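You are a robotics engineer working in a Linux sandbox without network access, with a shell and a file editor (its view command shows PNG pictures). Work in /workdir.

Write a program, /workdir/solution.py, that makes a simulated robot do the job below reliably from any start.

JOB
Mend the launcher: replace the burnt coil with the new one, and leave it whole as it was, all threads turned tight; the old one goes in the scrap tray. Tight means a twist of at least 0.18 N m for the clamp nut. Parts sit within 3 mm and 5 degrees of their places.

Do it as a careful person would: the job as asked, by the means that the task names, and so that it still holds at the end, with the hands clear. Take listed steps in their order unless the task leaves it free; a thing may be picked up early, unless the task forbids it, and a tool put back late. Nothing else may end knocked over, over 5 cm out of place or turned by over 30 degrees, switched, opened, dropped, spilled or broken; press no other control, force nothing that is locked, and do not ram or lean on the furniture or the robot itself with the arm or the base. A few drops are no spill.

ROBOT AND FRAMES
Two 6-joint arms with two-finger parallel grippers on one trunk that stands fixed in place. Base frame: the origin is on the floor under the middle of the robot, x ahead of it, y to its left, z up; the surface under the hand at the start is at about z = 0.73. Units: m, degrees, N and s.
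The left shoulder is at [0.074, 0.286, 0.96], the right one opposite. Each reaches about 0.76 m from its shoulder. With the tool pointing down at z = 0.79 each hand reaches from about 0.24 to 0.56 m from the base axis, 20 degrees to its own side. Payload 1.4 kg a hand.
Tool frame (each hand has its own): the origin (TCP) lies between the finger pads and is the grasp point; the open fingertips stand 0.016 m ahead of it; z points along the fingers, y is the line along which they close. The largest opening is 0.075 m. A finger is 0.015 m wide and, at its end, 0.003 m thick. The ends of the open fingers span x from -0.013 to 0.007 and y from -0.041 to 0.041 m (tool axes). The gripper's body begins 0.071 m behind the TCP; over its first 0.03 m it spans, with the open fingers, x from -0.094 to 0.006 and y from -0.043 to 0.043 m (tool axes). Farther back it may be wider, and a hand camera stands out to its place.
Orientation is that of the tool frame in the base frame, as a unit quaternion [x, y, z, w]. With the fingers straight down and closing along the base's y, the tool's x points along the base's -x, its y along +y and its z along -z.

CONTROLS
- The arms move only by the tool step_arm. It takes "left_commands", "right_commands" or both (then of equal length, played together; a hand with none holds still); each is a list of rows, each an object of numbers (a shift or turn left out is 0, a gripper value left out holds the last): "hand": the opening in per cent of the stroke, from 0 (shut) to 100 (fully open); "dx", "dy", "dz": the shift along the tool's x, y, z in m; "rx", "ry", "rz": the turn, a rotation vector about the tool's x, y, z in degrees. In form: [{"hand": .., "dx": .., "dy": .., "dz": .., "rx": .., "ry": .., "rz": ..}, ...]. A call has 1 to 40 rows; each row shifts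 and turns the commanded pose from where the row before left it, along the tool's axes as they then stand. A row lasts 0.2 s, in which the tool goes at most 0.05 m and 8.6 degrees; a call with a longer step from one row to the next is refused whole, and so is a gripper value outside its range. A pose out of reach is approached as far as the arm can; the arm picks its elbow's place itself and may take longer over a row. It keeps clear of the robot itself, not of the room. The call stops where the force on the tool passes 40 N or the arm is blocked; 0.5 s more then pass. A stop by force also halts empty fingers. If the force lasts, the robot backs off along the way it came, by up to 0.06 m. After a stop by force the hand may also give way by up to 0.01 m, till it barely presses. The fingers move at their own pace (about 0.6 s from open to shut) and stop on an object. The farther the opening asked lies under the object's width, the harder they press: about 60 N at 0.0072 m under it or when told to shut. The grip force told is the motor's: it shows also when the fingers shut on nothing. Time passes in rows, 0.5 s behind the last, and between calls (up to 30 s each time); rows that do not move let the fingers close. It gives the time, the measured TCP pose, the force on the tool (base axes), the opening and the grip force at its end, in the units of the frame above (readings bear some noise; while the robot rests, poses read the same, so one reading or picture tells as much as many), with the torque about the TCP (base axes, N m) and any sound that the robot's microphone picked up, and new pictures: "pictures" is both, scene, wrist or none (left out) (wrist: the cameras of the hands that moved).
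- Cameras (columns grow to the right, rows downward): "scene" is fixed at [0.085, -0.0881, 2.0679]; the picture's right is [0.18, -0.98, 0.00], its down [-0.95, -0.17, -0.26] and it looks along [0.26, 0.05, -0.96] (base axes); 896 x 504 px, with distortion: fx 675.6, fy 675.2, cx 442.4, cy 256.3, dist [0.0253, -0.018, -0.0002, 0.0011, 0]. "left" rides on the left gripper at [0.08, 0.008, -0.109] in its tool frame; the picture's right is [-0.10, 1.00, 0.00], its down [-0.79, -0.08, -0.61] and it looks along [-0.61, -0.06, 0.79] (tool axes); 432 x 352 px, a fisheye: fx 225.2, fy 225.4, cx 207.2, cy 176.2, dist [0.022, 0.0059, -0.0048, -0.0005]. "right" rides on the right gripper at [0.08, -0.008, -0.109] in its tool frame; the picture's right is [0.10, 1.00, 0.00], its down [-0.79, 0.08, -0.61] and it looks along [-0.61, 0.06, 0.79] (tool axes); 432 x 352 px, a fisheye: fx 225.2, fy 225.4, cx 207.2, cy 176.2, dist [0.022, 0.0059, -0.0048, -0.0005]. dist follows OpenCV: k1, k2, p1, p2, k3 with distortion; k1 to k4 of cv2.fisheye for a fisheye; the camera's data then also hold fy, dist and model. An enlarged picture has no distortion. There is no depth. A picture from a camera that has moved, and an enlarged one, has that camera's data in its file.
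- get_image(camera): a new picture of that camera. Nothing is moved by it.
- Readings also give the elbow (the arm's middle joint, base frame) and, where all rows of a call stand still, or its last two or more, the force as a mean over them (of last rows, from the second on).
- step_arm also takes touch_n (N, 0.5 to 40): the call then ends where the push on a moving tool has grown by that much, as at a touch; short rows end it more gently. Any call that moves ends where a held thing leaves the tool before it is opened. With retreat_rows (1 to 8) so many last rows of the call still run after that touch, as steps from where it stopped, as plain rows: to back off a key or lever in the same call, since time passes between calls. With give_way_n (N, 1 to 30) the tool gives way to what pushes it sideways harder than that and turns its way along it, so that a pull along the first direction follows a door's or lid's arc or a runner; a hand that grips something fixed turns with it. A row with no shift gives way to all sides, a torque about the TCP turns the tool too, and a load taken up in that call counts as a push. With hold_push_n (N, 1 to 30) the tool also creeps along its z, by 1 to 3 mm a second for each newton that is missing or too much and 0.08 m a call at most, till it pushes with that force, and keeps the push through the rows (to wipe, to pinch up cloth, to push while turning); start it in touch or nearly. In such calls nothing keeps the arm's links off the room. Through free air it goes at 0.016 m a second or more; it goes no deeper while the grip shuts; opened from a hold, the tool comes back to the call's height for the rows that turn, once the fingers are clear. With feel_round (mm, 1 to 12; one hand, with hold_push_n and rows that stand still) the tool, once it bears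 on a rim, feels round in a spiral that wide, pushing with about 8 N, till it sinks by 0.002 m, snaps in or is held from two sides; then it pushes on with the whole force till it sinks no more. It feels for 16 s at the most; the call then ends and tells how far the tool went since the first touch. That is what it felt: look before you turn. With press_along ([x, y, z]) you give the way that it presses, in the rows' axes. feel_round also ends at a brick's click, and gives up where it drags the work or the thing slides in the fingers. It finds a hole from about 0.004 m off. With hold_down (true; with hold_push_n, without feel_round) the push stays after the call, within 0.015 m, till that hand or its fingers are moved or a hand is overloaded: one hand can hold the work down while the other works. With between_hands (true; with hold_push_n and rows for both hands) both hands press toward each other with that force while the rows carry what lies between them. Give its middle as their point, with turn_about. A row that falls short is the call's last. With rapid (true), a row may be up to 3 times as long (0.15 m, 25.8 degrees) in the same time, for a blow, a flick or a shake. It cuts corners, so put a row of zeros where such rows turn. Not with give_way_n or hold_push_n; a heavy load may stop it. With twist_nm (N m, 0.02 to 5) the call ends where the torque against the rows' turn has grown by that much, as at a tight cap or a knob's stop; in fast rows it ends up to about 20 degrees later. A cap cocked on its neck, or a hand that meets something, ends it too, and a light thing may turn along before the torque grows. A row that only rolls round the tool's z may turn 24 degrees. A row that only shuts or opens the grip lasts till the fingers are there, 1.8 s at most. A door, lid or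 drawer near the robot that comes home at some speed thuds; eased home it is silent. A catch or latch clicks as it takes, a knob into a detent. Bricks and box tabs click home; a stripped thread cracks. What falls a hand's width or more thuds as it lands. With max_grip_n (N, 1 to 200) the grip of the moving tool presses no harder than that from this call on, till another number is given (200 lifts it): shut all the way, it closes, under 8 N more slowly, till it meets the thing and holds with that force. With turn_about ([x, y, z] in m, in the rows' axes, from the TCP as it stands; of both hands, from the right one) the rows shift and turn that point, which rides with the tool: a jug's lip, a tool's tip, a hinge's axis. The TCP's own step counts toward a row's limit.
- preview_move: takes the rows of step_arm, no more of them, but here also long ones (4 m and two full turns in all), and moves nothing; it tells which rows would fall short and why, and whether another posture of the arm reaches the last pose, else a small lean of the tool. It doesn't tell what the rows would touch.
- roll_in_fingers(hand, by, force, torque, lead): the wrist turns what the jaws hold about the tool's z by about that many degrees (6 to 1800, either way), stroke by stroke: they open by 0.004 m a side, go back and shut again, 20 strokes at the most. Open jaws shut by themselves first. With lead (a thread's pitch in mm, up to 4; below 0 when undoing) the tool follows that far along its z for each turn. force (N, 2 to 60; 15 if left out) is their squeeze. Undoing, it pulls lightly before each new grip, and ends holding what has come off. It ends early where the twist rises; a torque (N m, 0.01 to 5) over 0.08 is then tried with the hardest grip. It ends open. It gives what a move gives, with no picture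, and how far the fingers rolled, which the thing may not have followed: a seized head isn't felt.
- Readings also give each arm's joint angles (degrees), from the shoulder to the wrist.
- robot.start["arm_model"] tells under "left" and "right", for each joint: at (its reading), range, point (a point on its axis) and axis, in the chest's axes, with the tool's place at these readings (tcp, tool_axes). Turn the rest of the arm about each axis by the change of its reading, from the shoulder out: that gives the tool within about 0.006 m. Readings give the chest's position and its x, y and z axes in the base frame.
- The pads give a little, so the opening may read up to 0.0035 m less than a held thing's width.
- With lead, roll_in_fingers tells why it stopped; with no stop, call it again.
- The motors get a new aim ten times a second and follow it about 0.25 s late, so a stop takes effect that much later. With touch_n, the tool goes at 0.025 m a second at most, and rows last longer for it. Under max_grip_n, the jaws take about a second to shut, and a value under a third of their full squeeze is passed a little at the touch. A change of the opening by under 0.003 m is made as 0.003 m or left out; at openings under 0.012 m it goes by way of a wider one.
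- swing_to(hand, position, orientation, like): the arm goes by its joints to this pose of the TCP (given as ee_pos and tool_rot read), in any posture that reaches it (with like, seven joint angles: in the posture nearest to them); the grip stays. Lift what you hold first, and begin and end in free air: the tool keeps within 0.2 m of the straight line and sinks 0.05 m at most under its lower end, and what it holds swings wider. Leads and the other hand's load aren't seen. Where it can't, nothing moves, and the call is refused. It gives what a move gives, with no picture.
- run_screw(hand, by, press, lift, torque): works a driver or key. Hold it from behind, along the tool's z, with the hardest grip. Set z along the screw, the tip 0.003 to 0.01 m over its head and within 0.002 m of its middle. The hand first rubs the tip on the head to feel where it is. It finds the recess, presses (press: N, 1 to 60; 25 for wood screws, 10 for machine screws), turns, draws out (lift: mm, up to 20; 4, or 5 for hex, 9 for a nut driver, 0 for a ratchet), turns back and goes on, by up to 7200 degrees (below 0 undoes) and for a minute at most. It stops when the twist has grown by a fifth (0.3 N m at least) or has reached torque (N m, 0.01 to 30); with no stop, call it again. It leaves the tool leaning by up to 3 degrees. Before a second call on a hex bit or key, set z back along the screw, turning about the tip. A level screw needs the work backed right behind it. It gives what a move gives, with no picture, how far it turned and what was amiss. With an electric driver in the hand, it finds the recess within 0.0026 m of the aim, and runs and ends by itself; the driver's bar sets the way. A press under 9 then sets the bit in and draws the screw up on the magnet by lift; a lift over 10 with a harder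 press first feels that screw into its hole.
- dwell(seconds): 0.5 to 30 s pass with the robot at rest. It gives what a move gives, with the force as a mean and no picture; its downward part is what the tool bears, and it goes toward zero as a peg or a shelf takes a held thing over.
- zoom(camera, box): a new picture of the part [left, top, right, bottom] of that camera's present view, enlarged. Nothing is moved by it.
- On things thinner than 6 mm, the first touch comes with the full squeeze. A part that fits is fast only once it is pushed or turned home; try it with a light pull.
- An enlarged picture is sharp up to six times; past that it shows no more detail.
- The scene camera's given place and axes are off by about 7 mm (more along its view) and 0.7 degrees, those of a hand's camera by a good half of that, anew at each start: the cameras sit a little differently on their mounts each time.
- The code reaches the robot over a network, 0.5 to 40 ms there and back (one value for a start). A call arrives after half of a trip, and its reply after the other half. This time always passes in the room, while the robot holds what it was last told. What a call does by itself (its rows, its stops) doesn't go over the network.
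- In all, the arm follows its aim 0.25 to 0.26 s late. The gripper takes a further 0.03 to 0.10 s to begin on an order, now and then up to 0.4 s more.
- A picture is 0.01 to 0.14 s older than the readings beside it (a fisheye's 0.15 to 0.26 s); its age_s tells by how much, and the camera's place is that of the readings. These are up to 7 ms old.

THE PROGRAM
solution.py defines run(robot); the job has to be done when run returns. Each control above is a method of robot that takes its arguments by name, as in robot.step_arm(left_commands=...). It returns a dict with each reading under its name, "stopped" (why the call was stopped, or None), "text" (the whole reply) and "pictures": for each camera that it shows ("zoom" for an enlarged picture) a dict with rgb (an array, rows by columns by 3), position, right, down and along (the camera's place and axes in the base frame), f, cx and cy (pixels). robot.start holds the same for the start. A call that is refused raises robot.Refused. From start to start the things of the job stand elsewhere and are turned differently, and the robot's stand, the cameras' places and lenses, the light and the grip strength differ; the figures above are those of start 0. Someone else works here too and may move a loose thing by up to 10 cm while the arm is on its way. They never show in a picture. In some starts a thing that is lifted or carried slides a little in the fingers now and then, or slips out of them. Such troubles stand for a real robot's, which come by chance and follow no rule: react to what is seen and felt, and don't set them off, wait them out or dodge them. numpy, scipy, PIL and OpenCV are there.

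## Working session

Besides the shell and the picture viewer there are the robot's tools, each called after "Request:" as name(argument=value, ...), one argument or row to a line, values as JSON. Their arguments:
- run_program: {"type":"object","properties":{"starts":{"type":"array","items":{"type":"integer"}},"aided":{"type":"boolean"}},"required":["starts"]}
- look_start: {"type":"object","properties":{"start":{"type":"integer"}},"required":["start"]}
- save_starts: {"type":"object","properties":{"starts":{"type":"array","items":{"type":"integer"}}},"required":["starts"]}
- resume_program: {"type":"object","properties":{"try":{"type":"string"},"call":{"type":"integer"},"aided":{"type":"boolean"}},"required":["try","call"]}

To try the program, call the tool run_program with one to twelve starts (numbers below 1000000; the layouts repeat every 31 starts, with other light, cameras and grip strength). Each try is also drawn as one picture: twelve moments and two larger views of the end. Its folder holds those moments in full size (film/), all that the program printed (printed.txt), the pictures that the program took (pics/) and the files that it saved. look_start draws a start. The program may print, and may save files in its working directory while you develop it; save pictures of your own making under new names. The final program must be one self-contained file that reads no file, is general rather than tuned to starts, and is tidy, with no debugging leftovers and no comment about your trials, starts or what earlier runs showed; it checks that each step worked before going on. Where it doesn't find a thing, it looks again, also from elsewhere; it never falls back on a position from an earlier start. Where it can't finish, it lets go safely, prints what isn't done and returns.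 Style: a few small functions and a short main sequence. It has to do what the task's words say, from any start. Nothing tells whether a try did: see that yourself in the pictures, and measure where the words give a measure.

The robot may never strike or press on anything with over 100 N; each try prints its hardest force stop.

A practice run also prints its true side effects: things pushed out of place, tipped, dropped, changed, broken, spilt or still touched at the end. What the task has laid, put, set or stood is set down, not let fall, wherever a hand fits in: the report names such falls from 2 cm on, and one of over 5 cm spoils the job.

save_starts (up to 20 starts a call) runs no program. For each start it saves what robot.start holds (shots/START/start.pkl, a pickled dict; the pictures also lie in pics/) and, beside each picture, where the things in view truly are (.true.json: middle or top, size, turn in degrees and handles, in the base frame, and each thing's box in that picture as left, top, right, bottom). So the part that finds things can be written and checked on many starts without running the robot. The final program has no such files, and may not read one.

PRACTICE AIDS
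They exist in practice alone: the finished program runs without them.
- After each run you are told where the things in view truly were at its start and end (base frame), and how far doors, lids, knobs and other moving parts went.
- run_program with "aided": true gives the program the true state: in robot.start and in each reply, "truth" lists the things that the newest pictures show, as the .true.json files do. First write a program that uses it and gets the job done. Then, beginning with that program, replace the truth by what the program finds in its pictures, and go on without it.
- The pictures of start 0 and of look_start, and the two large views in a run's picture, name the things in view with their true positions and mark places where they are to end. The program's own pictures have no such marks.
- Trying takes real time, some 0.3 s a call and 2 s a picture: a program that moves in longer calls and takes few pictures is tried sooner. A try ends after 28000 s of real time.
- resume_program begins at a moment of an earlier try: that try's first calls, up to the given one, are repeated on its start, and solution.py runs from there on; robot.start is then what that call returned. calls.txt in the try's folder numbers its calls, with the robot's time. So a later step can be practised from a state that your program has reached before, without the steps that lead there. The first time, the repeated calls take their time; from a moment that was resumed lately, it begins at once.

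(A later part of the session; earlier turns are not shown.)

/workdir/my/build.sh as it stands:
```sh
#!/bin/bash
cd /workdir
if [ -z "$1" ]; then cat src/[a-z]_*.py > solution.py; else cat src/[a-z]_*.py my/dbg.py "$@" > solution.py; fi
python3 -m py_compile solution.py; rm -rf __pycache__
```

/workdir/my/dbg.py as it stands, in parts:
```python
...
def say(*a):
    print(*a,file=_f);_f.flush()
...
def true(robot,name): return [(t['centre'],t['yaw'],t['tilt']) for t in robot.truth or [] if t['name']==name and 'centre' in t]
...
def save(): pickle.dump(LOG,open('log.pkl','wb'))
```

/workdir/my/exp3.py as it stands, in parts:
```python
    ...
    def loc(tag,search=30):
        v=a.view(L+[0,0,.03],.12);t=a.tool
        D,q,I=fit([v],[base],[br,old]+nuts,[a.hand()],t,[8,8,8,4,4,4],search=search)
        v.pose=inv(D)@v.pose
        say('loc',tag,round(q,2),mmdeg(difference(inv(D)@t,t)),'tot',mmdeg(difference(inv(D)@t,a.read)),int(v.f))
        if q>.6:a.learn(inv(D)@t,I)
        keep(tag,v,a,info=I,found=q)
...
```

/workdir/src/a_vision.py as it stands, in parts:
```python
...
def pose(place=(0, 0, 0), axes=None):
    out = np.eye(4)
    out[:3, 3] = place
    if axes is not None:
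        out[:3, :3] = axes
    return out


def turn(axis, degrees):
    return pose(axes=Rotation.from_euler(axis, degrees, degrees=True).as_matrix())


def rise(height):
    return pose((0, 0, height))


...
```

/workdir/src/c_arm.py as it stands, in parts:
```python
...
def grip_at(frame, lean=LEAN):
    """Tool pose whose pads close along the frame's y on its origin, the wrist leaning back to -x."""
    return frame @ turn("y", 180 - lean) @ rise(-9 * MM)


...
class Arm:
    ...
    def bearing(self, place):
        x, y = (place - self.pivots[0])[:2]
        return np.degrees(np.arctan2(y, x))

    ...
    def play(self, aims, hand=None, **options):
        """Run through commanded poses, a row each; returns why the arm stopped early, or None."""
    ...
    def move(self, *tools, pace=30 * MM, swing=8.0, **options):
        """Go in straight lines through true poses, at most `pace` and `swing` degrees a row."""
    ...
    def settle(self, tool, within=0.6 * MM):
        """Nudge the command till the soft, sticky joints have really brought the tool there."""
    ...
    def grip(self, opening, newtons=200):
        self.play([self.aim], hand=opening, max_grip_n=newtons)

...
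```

```bash
cd /workdir; D=$(ls -d runs/* | tail -1); grep -v '^   ' $D/log.txt | tr -s ' ' | cut -c1-400
```

```text
mount 0.38427947598253276 [-6.1 3.5 3.2 -0.2 -0. -0.2]
loc first 0.87 [-0.5 -3.6 -3.6 -0.9 4.3 1.5] tot [-0.5 -3.6 -3.6 -0.9 4.3 1.5] 477
loc y0 0.87 [ 2.6 -0.9 0.9 -0.9 0.5 -0.6] tot [ 1.7 -3.2 -7.8 -1.8 4.6 0.9] 314
loc down 0.87 [ 3.4 0.7 -0.7 -0. -0.4 0.3] tot [ 4.6 -3. -8.9 -1.7 3.9 1.4] 300
grip 0 yaw 0.3 m [-0.1 -0.07 -0.04] f [-0.4 0.3 -0.2] ([0.414, -0.22, 0.804], -90.0, 0) [([0.46, -0.22, 0.768], -90.0, 0)] []
loosen 2 yaw 1.0 m [ 0.09 -0.04 -0.05] f [ 0.4 1.1 -0.3] []
loosen 4 yaw 3.1 m [-0.09 -0.1 -0.1 ] f [-1.7 1. -0.9] ([0.414, -0.22, 0.804], -87.0, 0) [([0.46, -0.22, 0.768], -90.0, 0)] []
loosen 6 yaw 5.2 m [ 0.08 0.01 -0.06] f [-2.1 -0.5 0.4] []
loosen 8 yaw 7.1 m [0.11 0.07 0. ] f [-0.8 -0.5 0.4] ([0.414, -0.22, 0.804], -83.0, 0) [([0.46, -0.22, 0.768], -90.0, 0)] []
loosen 10 yaw 9.0 m [-0.02 -0.11 -0.08] f [-3.6 -0.2 0. ] []
loosen 13 yaw 12.1 m [ 0.1 -0.12 -0.11] f [-3.9 -1.8 -0.7] []
loosen 16 yaw 15.1 m [ 0.18 -0.07 -0.07] f [-3.1 -0.8 0. ] ([0.414, -0.22, 0.804], -75.0, 0) [([0.46, -0.22, 0.768], -90.0, 0)] []
loosen 20 yaw 19.2 m [ 0.01 -0.13 -0.09] f [-4. 0.7 1. ] ([0.414, -0.22, 0.804], -71.0, 0) [([0.46, -0.22, 0.768], -90.0, 0)] []
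loosen 30 yaw 29.1 m [ 0.02 0.01 -0.03] f [-1.7 -0.7 -0.5] []
loosen 40 yaw 39.1 m [ 0.16 0.01 -0.05] f [-2.1 -0.8 0.4] ([0.414, -0.22, 0.804], -52.0, 0) [([0.46, -0.22, 0.768], -90.0, 0)] []
twist -30 yaw -15.1 m [-0.15 -0.06 -0.07] f [1. 1.7 0.4] ([0.414, -0.22, 0.804], -104.0, 0) [([0.46, -0.22, 0.768], -90.0, 0)] ['stopped in row 30 (right hand): the torque grew by the amount asked; the commanded pose is now the measured one']
still 0 yaw -15.0 m [-0.17 0.06 -0.09] f [0.4 0.6 0.8] ([0.414, -0.22, 0.804], -104.0, 0) [([0.46, -0.22, 0.768], -90.0, 0)] []
loosen -13.00367920305505 yaw -14.1 m [-0.07 -0.03 -0.16] f [1.5 2.5 1.7] []
loosen -11.00367920305505 yaw -12.5 m [ 0.12 -0.04 -0.15] f [0.4 0.7 0.6] ([0.414, -0.22, 0.804], -102.0, 0) [([0.46, -0.22, 0.768], -90.0, 0)] []
loosen -9.00367920305505 yaw -9.9 m [ 0.13 -0.02 -0.17] f [1.5 0.8 0.5] []
loosen -7.00367920305505 yaw -7.9 m [ 0.16 -0.08 -0.09] f [-1.3 -0.5 1. ] ([0.414, -0.22, 0.804], -97.0, 0) [([0.46, -0.22, 0.768], -90.0, 0)] []
loosen -5.00367920305505 yaw -6.0 m [ 0.18 -0.01 -0.11] f [-0.3 0.4 0.2] []
loosen -2.00367920305505 yaw -2.8 m [ 0.16 -0.06 -0.15] f [-1.5 -0.5 -0.2] []
loosen 0.9963207969449499 yaw 0.8 m [ 0.05 0.13 -0.08] f [1. 0.2 2.5] ([0.414, -0.22, 0.804], -89.0, 0) [([0.46, -0.22, 0.768], -90.0, 0)] []
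loosen 4.99632079694495 yaw 4.1 m [ 0.19 0.04 -0.08] f [-1.5 -0.7 0.1] ([0.414, -0.22, 0.804], -85.0, 0) [([0.46, -0.22, 0.768], -90.0, 0)] []
tighten 10 yaw 9.2 m [ 0.11 0.05 -0.08] f [-2.5 -0.4 -0.2] ([0.414, -0.22, 0.804], -80.0, 0) [([0.46, -0.22, 0.768], -90.0, 0)] []
tighten 7 yaw 7.8 m [-0.1 -0.01 0.05] f [0.4 0.2 0.6] []
tighten 4 yaw 5.4 m [-0.11 -0.07 0.1 ] f [0.7 0.2 1.4] ([0.414, -0.22, 0.804], -84.0, 0) [([0.46, -0.22, 0.768], -90.0, 0)] []
tighten 1 yaw 2.5 m [-0.25 -0.06 0.07] f [-0.5 0.9 1.3] []
tighten -2 yaw -0.6 m [-0.19 -0.03 0.08] f [-0.5 0.7 -0.9] ([0.414, -0.22, 0.804], -90.0, 0) [([0.46, -0.22, 0.768], -90.0, 0)] []
tighten -5 yaw -3.3 m [-0.21 -0.04 0.07] f [-1.4 0.5 -0.7] []
tighten -8 yaw -6.1 m [-0.15 -0.08 0.13] f [-1.4 -0.9 -0.5] ([0.414, -0.22, 0.804], -95.0, 0) [([0.46, -0.22, 0.768], -90.0, 0)] []
tighten -11 yaw -9.2 m [-0.19 -0.05 0.13] f [-1.8 -0.1 0.1] []
tighten -14 yaw -11.9 m [-0.01 0.06 0.27] f [1.3 0.7 1.9] ([0.414, -0.22, 0.804], -101.0, 0) [([0.46, -0.22, 0.768], -90.0, 0)] []
tighten -17 yaw -15.1 m [-0.13 -0.01 0.21] f [-1.8 0.1 0.3] []
tighten -20 yaw -17.8 m [-0.12 0.1 0.23] f [2.9 1. 0.2] ([0.414, -0.22, 0.804], -106.0, 0) [([0.46, -0.22, 0.768], -90.0, 0)] []
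tighten -23 yaw -20.7 m [-0.01 0.03 0.33] f [ 0.8 1.2 -0.6] []
press -26 yaw -23.8 m [-0.24 0.08 0.16] f [-7. 0.9 24.2] ([0.414, -0.22, 0.804], -108.0, 0) [([0.46, -0.22, 0.768], -90.0, 0)] []
press -29 yaw -26.3 m [-0.13 -0.06 0.29] f [-8.5 -0.5 22.4] []
press -32 yaw -29.5 m [-0.15 0.04 0.22] f [-7.1 -1.3 18.6] ([0.414, -0.22, 0.804], -108.0, 0) [([0.46, -0.22, 0.768], -90.0, 0)] []
press -35 yaw -32.9 m [-0.14 -0.01 0.25] f [-6.1 0. 14.8] []
press -38 yaw -35.6 m [-0.15 -0.04 0.37] f [-6.3 -0.6 14.5] ([0.414, -0.22, 0.804], -109.0, 0) [([0.46, -0.22, 0.768], -90.0, 0)] []
press -41 yaw -38.1 m [-0.29 0.06 0.31] f [-5.6 -0.1 13.7] []
press -44 yaw -41.1 m [-0.15 0.21 0.34] f [-1. 0.8 13.8] ([0.414, -0.22, 0.804], -110.0, 0) [([0.46, -0.22, 0.768], -90.0, 0)] []
press -47 yaw -44.1 m [-0.19 0.15 0.32] f [-3.8 -0.1 12.2] []
press -50 yaw -47.2 m [-0.19 0.16 0.31] f [-3.8 0. 11.6] ([0.414, -0.22, 0.804], -113.0, 0) [([0.46, -0.22, 0.768], -90.0, 0)] []
press -53 yaw -49.9 m [ 0.09 -0.06 0.46] f [-5.3 -1.1 11.2] []
press -56 yaw -53.2 m [-0.1 0.02 0.31] f [-4.6 0. 11.8] ([0.414, -0.22, 0.804], -115.0, 0) [([0.46, -0.22, 0.768], -90.0, 0)] []
press -59 yaw -56.2 m [0.01 0. 0.42] f [-3.5 -1.1 10.5] []
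```

```bash
cd /workdir
cat my/head1.py > my/exp3.py; cat >> my/exp3.py <<'E'
        n=nuts[0];az=a.bearing(n.pose[:3,3]);X=-.046
        at=lambda yaw,h=0:grip_at(pose(L+[X,0,0])@rise(n.pose[2,3]-L[2]+.0028+h)@turn('z',az+yaw+50))
        a.move(at(0,.03));loc('y0')
        a.move(at(0),pace=.008);a.settle(at(0));loc('down');a.settle(at(0))
        def rep(tag,y,pic=True):
            if pic: robot.get_image(camera='right')
            t=a.tool;yaw=np.degrees(np.arctan2(-t[0,1],t[1,1]))-az-50
            say(tag,y,'yaw',round(yaw,1),'m',a.moment[2],'g',a.reply['right_grasp_force'],true(robot,'clamp nut')[0][1] if pic else '',true(robot,'launcher base')[0][1] if pic else '',*[l for l in a.reply['text'].split('\n') if not l.startswith(('t:','left','right','chest'))])
        a.grip(0,200);rep('grip',0)
        for y in range(-5,-101,-5):
            a.move(at(y));rep('tighten',y,y%2==0)
        a.play([a.aim]*3);say(a.reply['text'])
        for y in range(-95,-69,5):
            a.move(at(y));rep('loosen',y,y%2==0)
    finally: save()
E
my/build.sh my/exp3.py
```

```text
(no output)
```

Request:
run_program(
  starts=[17,1,16],
  aided=true,
)

```text
start 17: the program ran to its end; ended at 40 s after 64 calls; force stops 0; side effects: bl nut0 is still touched; picture: runs/009_start17/film.png
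truly, at the start (base frame, m): new coil middle [0.274, -0.075, 0.755], turned 40.0 degrees; clamp bridge middle [0.46, -0.22, 0.802], turned -90.0 degrees; clamp nut middle [0.414, -0.22, 0.804], turned -90.0 degrees; clamp nut middle [0.506, -0.22, 0.804], turned -90.0 degrees; burnt coil middle [0.46, -0.22, 0.765], turned -90.0 degrees; scrap tray top [0.423, 0.02, 0.736], turned -162.0 degrees; scrap tray middle [0.423, 0.02, 0.746], turned -162.0 degrees; launcher base middle [0.46, -0.22, 0.768], turned -90.0 degrees; blue plug middle [0.242, 0.199, 0.738], turned 179.0 degrees; red plug middle [0.285, 0.214, 0.738], turned 179.0 degrees; yellow plug middle [0.201, 0.217, 0.738], turned 1.0 degrees; can capacitor middle [0.512, -0.553, 0.767], turned -120.0 degrees; can capacitor middle [0.512, -0.629, 0.767], turned -65.0 degrees; can capacitor middle [0.598, -0.557, 0.767], turned -50.0 degrees; black bus bar middle [0.44, -0.7, 0.745], turned 89.0 degrees; black plug middle [0.33, 0.359, 0.738], turned 1.0 degrees
truly, at the end (base frame, m): new coil middle [0.274, -0.075, 0.755], turned 40.0 degrees; clamp bridge middle [0.456, -0.219, 0.802], turned -90.0 degrees; clamp nut middle [0.41, -0.219, 0.804], turned -118.0 degrees; clamp nut middle [0.502, -0.218, 0.804], turned -90.0 degrees; burnt coil middle [0.456, -0.219, 0.765], turned -90.0 degrees; scrap tray top [0.423, 0.02, 0.736], turned -162.0 degrees; launcher base middle [0.456, -0.219, 0.768], turned -90.0 degrees; red plug middle [0.285, 0.214, 0.738], turned 179.0 degrees; blue plug middle [0.242, 0.199, 0.738], turned 179.0 degrees; yellow plug middle [0.201, 0.217, 0.738], turned 1.0 degrees; black plug middle [0.33, 0.359, 0.738], turned 1.0 degrees; scrap tray middle [0.423, 0.02,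 0.746], turned -162.0 degrees; leaflet middle [0.73, -0.158, 0.863], turned -75.0 degrees; can capacitor middle [0.512, -0.553, 0.767], turned -120.0 degrees; can capacitor middle [0.598, -0.557, 0.767], turned -50.0 degrees; can capacitor middle [0.512, -0.629, 0.767], turned -65.0 degrees

start 1: the program ran to its end; ended at 40 s after 64 calls; force stops 0; side effects: bl nut0 is still touched; picture: runs/009_start1/film.png
truly, at the start (base frame, m): new coil middle [0.381, 0.135, 0.755], turned 156.0 degrees; clamp bridge middle [0.51, -0.07, 0.802], turned -90.0 degrees; clamp nut middle [0.464, -0.07, 0.804], turned -90.0 degrees; clamp nut middle [0.556, -0.07, 0.804], turned -90.0 degrees; burnt coil middle [0.51, -0.07, 0.765], turned -90.0 degrees; scrap tray top [0.326, 0.023, 0.736], turned -174.0 degrees; scrap tray middle [0.326, 0.023, 0.746], turned -174.0 degrees; blue plug middle [0.292, 0.349, 0.738], turned 179.0 degrees; red plug middle [0.335, 0.364, 0.738], turned 179.0 degrees; yellow plug middle [0.251, 0.367, 0.738], turned 1.0 degrees; launcher base middle [0.51, -0.07, 0.768], turned -90.0 degrees
truly, at the end (base frame, m): new coil middle [0.381, 0.135, 0.755], turned 156.0 degrees; clamp bridge middle [0.51, -0.07, 0.802], turned -90.0 degrees; clamp nut middle [0.464, -0.07, 0.804], turned -126.0 degrees; clamp nut middle [0.556, -0.07, 0.804], turned -90.0 degrees; burnt coil middle [0.51, -0.07, 0.765], turned -90.0 degrees; scrap tray top [0.326, 0.023, 0.736], turned -174.0 degrees; launcher base middle [0.51, -0.07, 0.768], turned -90.0 degrees; scrap tray middle [0.326, 0.023, 0.746], turned -174.0 degrees; blue plug middle [0.292, 0.349, 0.738], turned 179.0 degrees; red plug middle [0.335, 0.364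, 0.738], turned 179.0 degrees; yellow plug middle [0.251, 0.367, 0.738], turned 1.0 degrees; leaflet middle [0.795, -0.031, 0.863], turned -101.0 degrees; black plug middle [0.38, 0.509, 0.738], turned 1.0 degrees; can capacitor middle [0.562, -0.403, 0.767], turned -120.0 degrees; can capacitor middle [0.648, -0.407, 0.767], turned -50.0 degrees; can capacitor middle [0.562, -0.479, 0.767], turned -65.0 degrees

start 16: the program ran to its end; ended at 35 s after 58 calls; force stops 0; side effects: bl nut0 is still touched; picture: runs/009_start16/film.png
truly, at the start (base frame, m): new coil middle [0.301, -0.006, 0.755], turned 157.0 degrees; clamp bridge middle [0.46, -0.12, 0.802], turned -90.0 degrees; clamp nut middle [0.414, -0.12, 0.804], turned -90.0 degrees; clamp nut middle [0.506, -0.12, 0.804], turned -90.0 degrees; burnt coil middle [0.46, -0.12, 0.765], turned -90.0 degrees; scrap tray top [0.527, 0.116, 0.736], turned -66.0 degrees; launcher base middle [0.46, -0.12, 0.768], turned -90.0 degrees; blue plug middle [0.242, 0.299, 0.738], turned 179.0 degrees; red plug middle [0.285, 0.314, 0.738], turned 179.0 degrees; yellow plug middle [0.201, 0.317, 0.738], turned 1.0 degrees; scrap tray middle [0.527, 0.116, 0.746], turned -66.0 degrees
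truly, at the end (base frame, m): new coil middle [0.301, -0.006, 0.755], turned 157.0 degrees; clamp bridge middle [0.451, -0.145, 0.802], turned -124.0 degrees; clamp nut middle [0.413, -0.12, 0.804], turned -161.0 degrees; clamp nut middle [0.489, -0.17, 0.804], turned -124.0 degrees; burnt coil middle [0.451, -0.145, 0.765], turned -123.0 degrees; scrap tray top [0.527, 0.116, 0.736], turned -66.0 degrees; launcher base middle [0.451, -0.145, 0.768], turned -124.0 degrees; red plug middle [0.285, 0.314, 0.738], turned 179.0 degrees; blue plug middle [0.242, 0.299, 0.738], turned 179.0 degrees; yellow plug middle [0.201, 0.317, 0.738], turned 1.0 degrees; scrap tray middle [0.527, 0.116, 0.746], turned -66.0 degrees; black plug middle [0.33, 0.459, 0.738], turned 1.0 degrees; leaflet middle [0.73, -0.031, 0.863], turned -93.0 degrees; can capacitor middle [0.512, -0.453, 0.767], turned -120.0 degrees; can capacitor middle [0.598, -0.457, 0.767], turned -50.0 degrees; can capacitor middle [0.512, -0.529, 0.767], turned -65.0 degrees
```

```bash
cd /workdir; for D in runs/009*; do echo $D; grep -E '^(mount|loc|tight|loosen|grip)' $D/log.txt | tr -s ' ' | sed 's/tighten/t/;s/yaw//' | cut -c1-200 | paste -sd'|'; done; grep -A22 '^t:' $D/log.txt | grep -v '^left'; ls -la --time-style=full-iso runs/009*/log.txt
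```

```text
runs/009_start1
mount 0.6882591093117408 [-0.9 2.8 1.1 -0.3 -0.2 0. ]|loc first 0.87 [-8.6 10.5 6.6 3.2 -2.8 -2.2] tot [-8.6 10.5 6.6 3.2 -2.8 -2.2] 487|loc y0 0.92 [-0. -1.3 -2.2 -0.8 -0.6 -1.2] tot [-7.6 5.8 6.7 1.7 -3. -3.3] 262|loc down 0.9 [ 1.3 -0. -0.9 0. -0.4 1.4] tot [-5.8 5.6 5.7 1.9 -3.3 -1.7] 224|grip 0  -0.1 m -0.05 g 53.0 -90.0 -90.0|t -5  -4.5 m 0.1 g 52.8 |t -10  -8.8 m 0.14 g 52.5 -98.0 -90.0|t -15  -13.3 m 0.21 g 52.9 |t -20  -18.0 m 0.31 g 52.7 -107.0 -90.0|t -25  -22.6 m 0.35 g 53.0 |t -30  -27.6 m 0.5 g 53.2 -117.0 -90.0|t -35  -31.8 m 0.58 g 53.1 |t -40  -36.7 m 0.58 g 53.2 -125.0 -90.0|t -45  -41.4 m 0.64 g 53.0 |t -50  -46.0 m 0.73 g 52.7 -132.0 -90.0|t -55  -50.4 m 0.87 g 52.9 |t -60  -56.0 m 0.7 g 53.2 -138.0 -90.0|t -65  -61.2 m 0.57 g 53.4 |t -70  -65.8 m 0.63 g 52.9 -138.0 -90.0|t -75  -71.5 m 0.59 g 53.1 |t -80  -76.8 m 0.51 g 53.2 -139.0 -90.0|t -85  -81.1 m 0.66 g 53.6 |t -90  -85.6 m 0.84 g 53.5 -140.0 -90.0|t -95  -91.2 m 0.66 g 53.8 |t -100  -96.1 m 0.76 g 52.9 -141.0 -90.0|loosen -95  -95.7 m -0.28 g 53.5 |loosen -90  -92.8 m -0.65 g 53.5 -141.0 -90.0|loosen -85  -88.7 m -0.82 g 53.1 |loosen -80  -84.4 m -0.74 g 53.1 -136.0 -90.0|loosen -75  -78.6 m -0.62 g 52.9 |loosen -70  -73.4 m -0.54 g 52.6 -126.0 -90.0
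runs/009_start16
mount 0.7591836734693878 [ 1.7 2.3 5.1 -0.3 0.1 0.1]|loc first 0.9 [-3.7 1.9 2.7 2.9 0.6 0. ] tot [-3.7 1.9 2.7 2.9 0.6 0. ] 477|loc y0 0.93 [ 0. -1.2 0.2 0.2 -0.7 -0.4] tot [-3. 0.8 3.7 2.5 -0.1 -0.1] 253|loc down 0.92 [ 0.2 0.3 -0.3 0.1 -0.3 0.7] tot [-2.5 1.2 3.4 2.5 -0.3 0.6] 168|grip 0  0.8 m -0.01 g 60.0 -90.0 -90.0|t -5  -3.8 m 0.14 g 59.6 |t -10  -8.6 m 0.14 g 59.8 -99.0 -90.0|t -15  -13.4 m 0.24 g 60.1 |t -20  -18.0 m 0.25 g 59.8 -108.0 -90.0|t -25  -22.8 m 0.34 g 59.9 |t -30  -27.3 m 0.43 g 60.4 -118.0 -90.0|t -35  -31.9 m 0.53 g 59.9 |t -40  -36.6 m 0.59 g 60.1 -127.0 -90.0|t -45  -41.0 m 0.66 g 59.9 |t -50  -45.7 m 0.79 g 60.0 -135.0 -90.0|t -55  -50.3 m 0.85 g 59.9 |t -60  -54.6 m 0.86 g 59.7 -143.0 -92.0|t -65  -59.8 m 0.84 g 59.9 |t -70  -65.2 m 0.71 g 59.8 -152.0 -98.0|t -75  -70.7 m 0.67 g 59.8 |t -80  -76.1 m 0.6 g 59.8 -163.0 -108.0|t -85  -81.4 m 0.69 g 59.9 |t -90  -86.0 m 0.63 g 60.0 -172.0 -117.0|t -95  -91.5 m 0.63 g 59.8 |t -100  -96.8 m 0.71 g 59.6 177.0 -127.0|loosen -95  -95.0 m -0.12 g 59.6 |loosen -90  -93.0 m -0.63 g 60.4 -180.0 -124.0|loosen -85  -88.5 m -0.68 g 59.7 |loosen -80  -83.9 m -0.69 g 59.8 -172.0 -124.0|loosen -75  -78.5 m -0.67 g 59.9 |loosen -70  -72.9 m -0.57 g 59.9 -161.0 -124.0
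runs/009_start17
mount 0.3852813852813853 [-6.2 3.4 3.7 -0.2 -0. -0.2]|loc first 0.87 [-2.3 -3.2 -3. -1. 4.2 1.6] tot [-2.3 -3.2 -3. -1. 4.2 1.6] 477|loc y0 0.97 [ 3.4 2.2 0.9 -0.9 -0.3 -0.9] tot [ 0.7 1.7 -6.1 -1.7 3.6 0.6] 276|loc down 0.85 [ 1.7 -0.1 -0.4 0.4 -0.3 0.5] tot [ 2.1 1.5 -6.2 -1.2 3.2 1.3] 241|grip 0  0.0 m 0.05 g 60.1 -90.0 -90.0|t -5  -4.4 m 0.04 g 59.6 |t -10  -8.8 m 0.18 g 60.1 -99.0 -90.0|t -15  -13.8 m 0.25 g 59.9 |t -20  -18.5 m 0.34 g 60.1 -108.0 -90.0|t -25  -22.6 m 0.36 g 60.0 |t -30  -27.3 m 0.47 g 59.9 -117.0 -90.0|t -35  -32.1 m 0.54 g 59.6 |t -40  -36.7 m 0.61 g 59.4 -125.0 -90.0|t -45  -41.3 m 0.64 g 59.5 |t -50  -46.9 m 0.51 g 59.9 -128.0 -90.0|t -55  -51.6 m 0.54 g 59.0 |t -60  -56.4 m 0.61 g 58.3 -129.0 -90.0|t -65  -60.8 m 0.65 g 58.7 |t -70  -66.3 m 0.54 g 59.5 -131.0 -90.0|t -75  -70.8 m 0.75 g 60.1 |t -80  -76.3 m 0.7 g 59.2 -131.0 -90.0|t -85  -81.8 m 0.53 g 59.2 |t -90  -86.4 m 0.64 g 58.6 -132.0 -90.0|t -95  -90.9 m 0.84 g 58.0 |t -100  -95.8 m 0.76 g 57.5 -139.0 -92.0|loosen -95  -95.4 m -0.2 g 57.6 |loosen -90  -92.6 m -0.59 g 58.5 -138.0 -91.0|loosen -85  -88.3 m -0.62 g 59.0 |loosen -80  -82.4 m -0.59 g 59.0 -128.0 -90.0|loosen -75  -77.4 m -0.49 g 58.7 |loosen -70  -72.4 m -0.44 g 58.5 -118.0 -90.0
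t: 35.3
right_ee_pos: [0.4114, -0.2132, 0.8209]
right_tool_rot: [0.297, 0.927, -0.041, 0.227]
right_contact_force: [-2.0, -1.2, -0.1]
right_mean force: [-1.44, -0.73, -0.18]
right_moment: [0.08, 0.16, 0.6]
right_gripper_width: 0.0258
right_grasp_force: 57.8
right_joint angles: [17.3, 18.9, 0.0, 121.5, 20.1, 108.6, 49.6]
right_elbow: [0.1611, -0.269, 1.21]
right joints allow a turn about the tool's z of: [60.0, -180.0]
chest position: [0.0001, 0.0001, 0.9599]
chest axes: [[1.0, 0.0, 0.0], [0.0, 1.0, 0.0], [0.0, 0.0, 1.0]]
   [56] r t=36 n=1 p=[ 409.7 -215.   814.1] lag=[-1.   3.  -0.4  1.   0.3 -0.3] f=[3.2 5.1 1. ] m=[-0.51  0.62 -0.2 ] w=25.8 g=57.6  
-rw-r--r-- 1 agent agent 8184 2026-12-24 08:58:15.355086049 +0000 runs/009_start1/log.txt
-rw-r--r-- 1 agent agent 7540 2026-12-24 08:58:12.895085946 +0000 runs/009_start16/log.txt
-rw-r--r-- 1 agent agent 8328 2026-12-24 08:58:14.055085995 +0000 runs/009_start17/log.txt
```

```bash
cd /workdir && ls -la . src my && wc -l src/*.py my/*.py
```

```text
.:
total 64
drwxr-xr-x  8 agent agent  4096 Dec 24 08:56 .
drwxr-xr-x 22 root  root   4096 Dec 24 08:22 ..
drwxr-xr-x  2 agent agent  4096 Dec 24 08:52 my
drwxr-xr-x  2 agent agent  4096 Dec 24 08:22 pics
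drwxr-xr-x 14 agent agent  4096 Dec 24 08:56 runs
drwxr-xr-x 33 agent agent  4096 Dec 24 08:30 shots
-rw-r--r--  1 agent agent 28360 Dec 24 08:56 solution.py
drwxr-xr-x  2 agent agent  4096 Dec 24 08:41 src
drwxr-xr-x  3 agent agent  4096 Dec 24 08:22 start0

my:
total 4264
drwxr-xr-x 2 agent agent    4096 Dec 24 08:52 .
drwxr-xr-x 8 agent agent    4096 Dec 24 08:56 ..
-rw-r--r-- 1 agent agent  184455 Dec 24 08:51 a.jpg
-rw-r--r-- 1 agent agent 1150814 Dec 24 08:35 a.png
-rw-r--r-- 1 agent agent  414333 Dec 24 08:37 b.jpg
-rw-r--r-- 1 agent agent    1858 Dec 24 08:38 ba.py
-rw-r--r-- 1 agent agent   10374 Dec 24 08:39 ba1.pkl
-rwxr-xr-x 1 agent agent     190 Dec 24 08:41 build.sh
-rw-r--r-- 1 agent agent    1895 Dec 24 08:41 dbg.py
-rw-r--r-- 1 agent agent    1072 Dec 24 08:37 dev.py
-rw-r--r-- 1 agent agent    2387 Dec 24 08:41 exp1.py
-rw-r--r-- 1 agent agent    3254 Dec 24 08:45 exp2.py
-rw-r--r-- 1 agent agent    2612 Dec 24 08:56 exp3.py
-rw-r--r-- 1 agent agent     605 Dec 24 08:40 fing.py
-rw-r--r-- 1 agent agent    1639 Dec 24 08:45 head1.py
-rw-r--r-- 1 agent agent    1031 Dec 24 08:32 kin.py
-rw-r--r-- 1 agent agent    3258 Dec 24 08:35 lib0.py
-rw-r--r-- 1 agent agent     633 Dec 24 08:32 m.py
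-rw-r--r-- 1 agent agent    1779 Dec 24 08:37 model0.py
-rw-r--r-- 1 agent agent  994828 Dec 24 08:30 sc0.jpg
-rw-r--r-- 1 agent agent  955837 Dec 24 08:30 sc12.jpg
-rw-r--r-- 1 agent agent  577990 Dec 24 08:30 sc24.jpg

src:
total 40
drwxr-xr-x 2 agent agent  4096 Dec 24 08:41 .
drwxr-xr-x 8 agent agent  4096 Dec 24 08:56 ..
-rw-r--r-- 1 agent agent 12599 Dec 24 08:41 a_vision.py
-rw-r--r-- 1 agent agent  2255 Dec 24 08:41 b_models.py
-rw-r--r-- 1 agent agent  8999 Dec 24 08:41 c_arm.py
  275 src/a_vision.py
   44 src/b_models.py
  184 src/c_arm.py
   34 my/ba.py
   33 my/dbg.py
   20 my/dev.py
   43 my/exp1.py
   58 my/exp2.py
   44 my/exp3.py
   11 my/fing.py
   29 my/head1.py
   25 my/kin.py
   53 my/lib0.py
   12 my/m.py
   27 my/model0.py
  892 total
```

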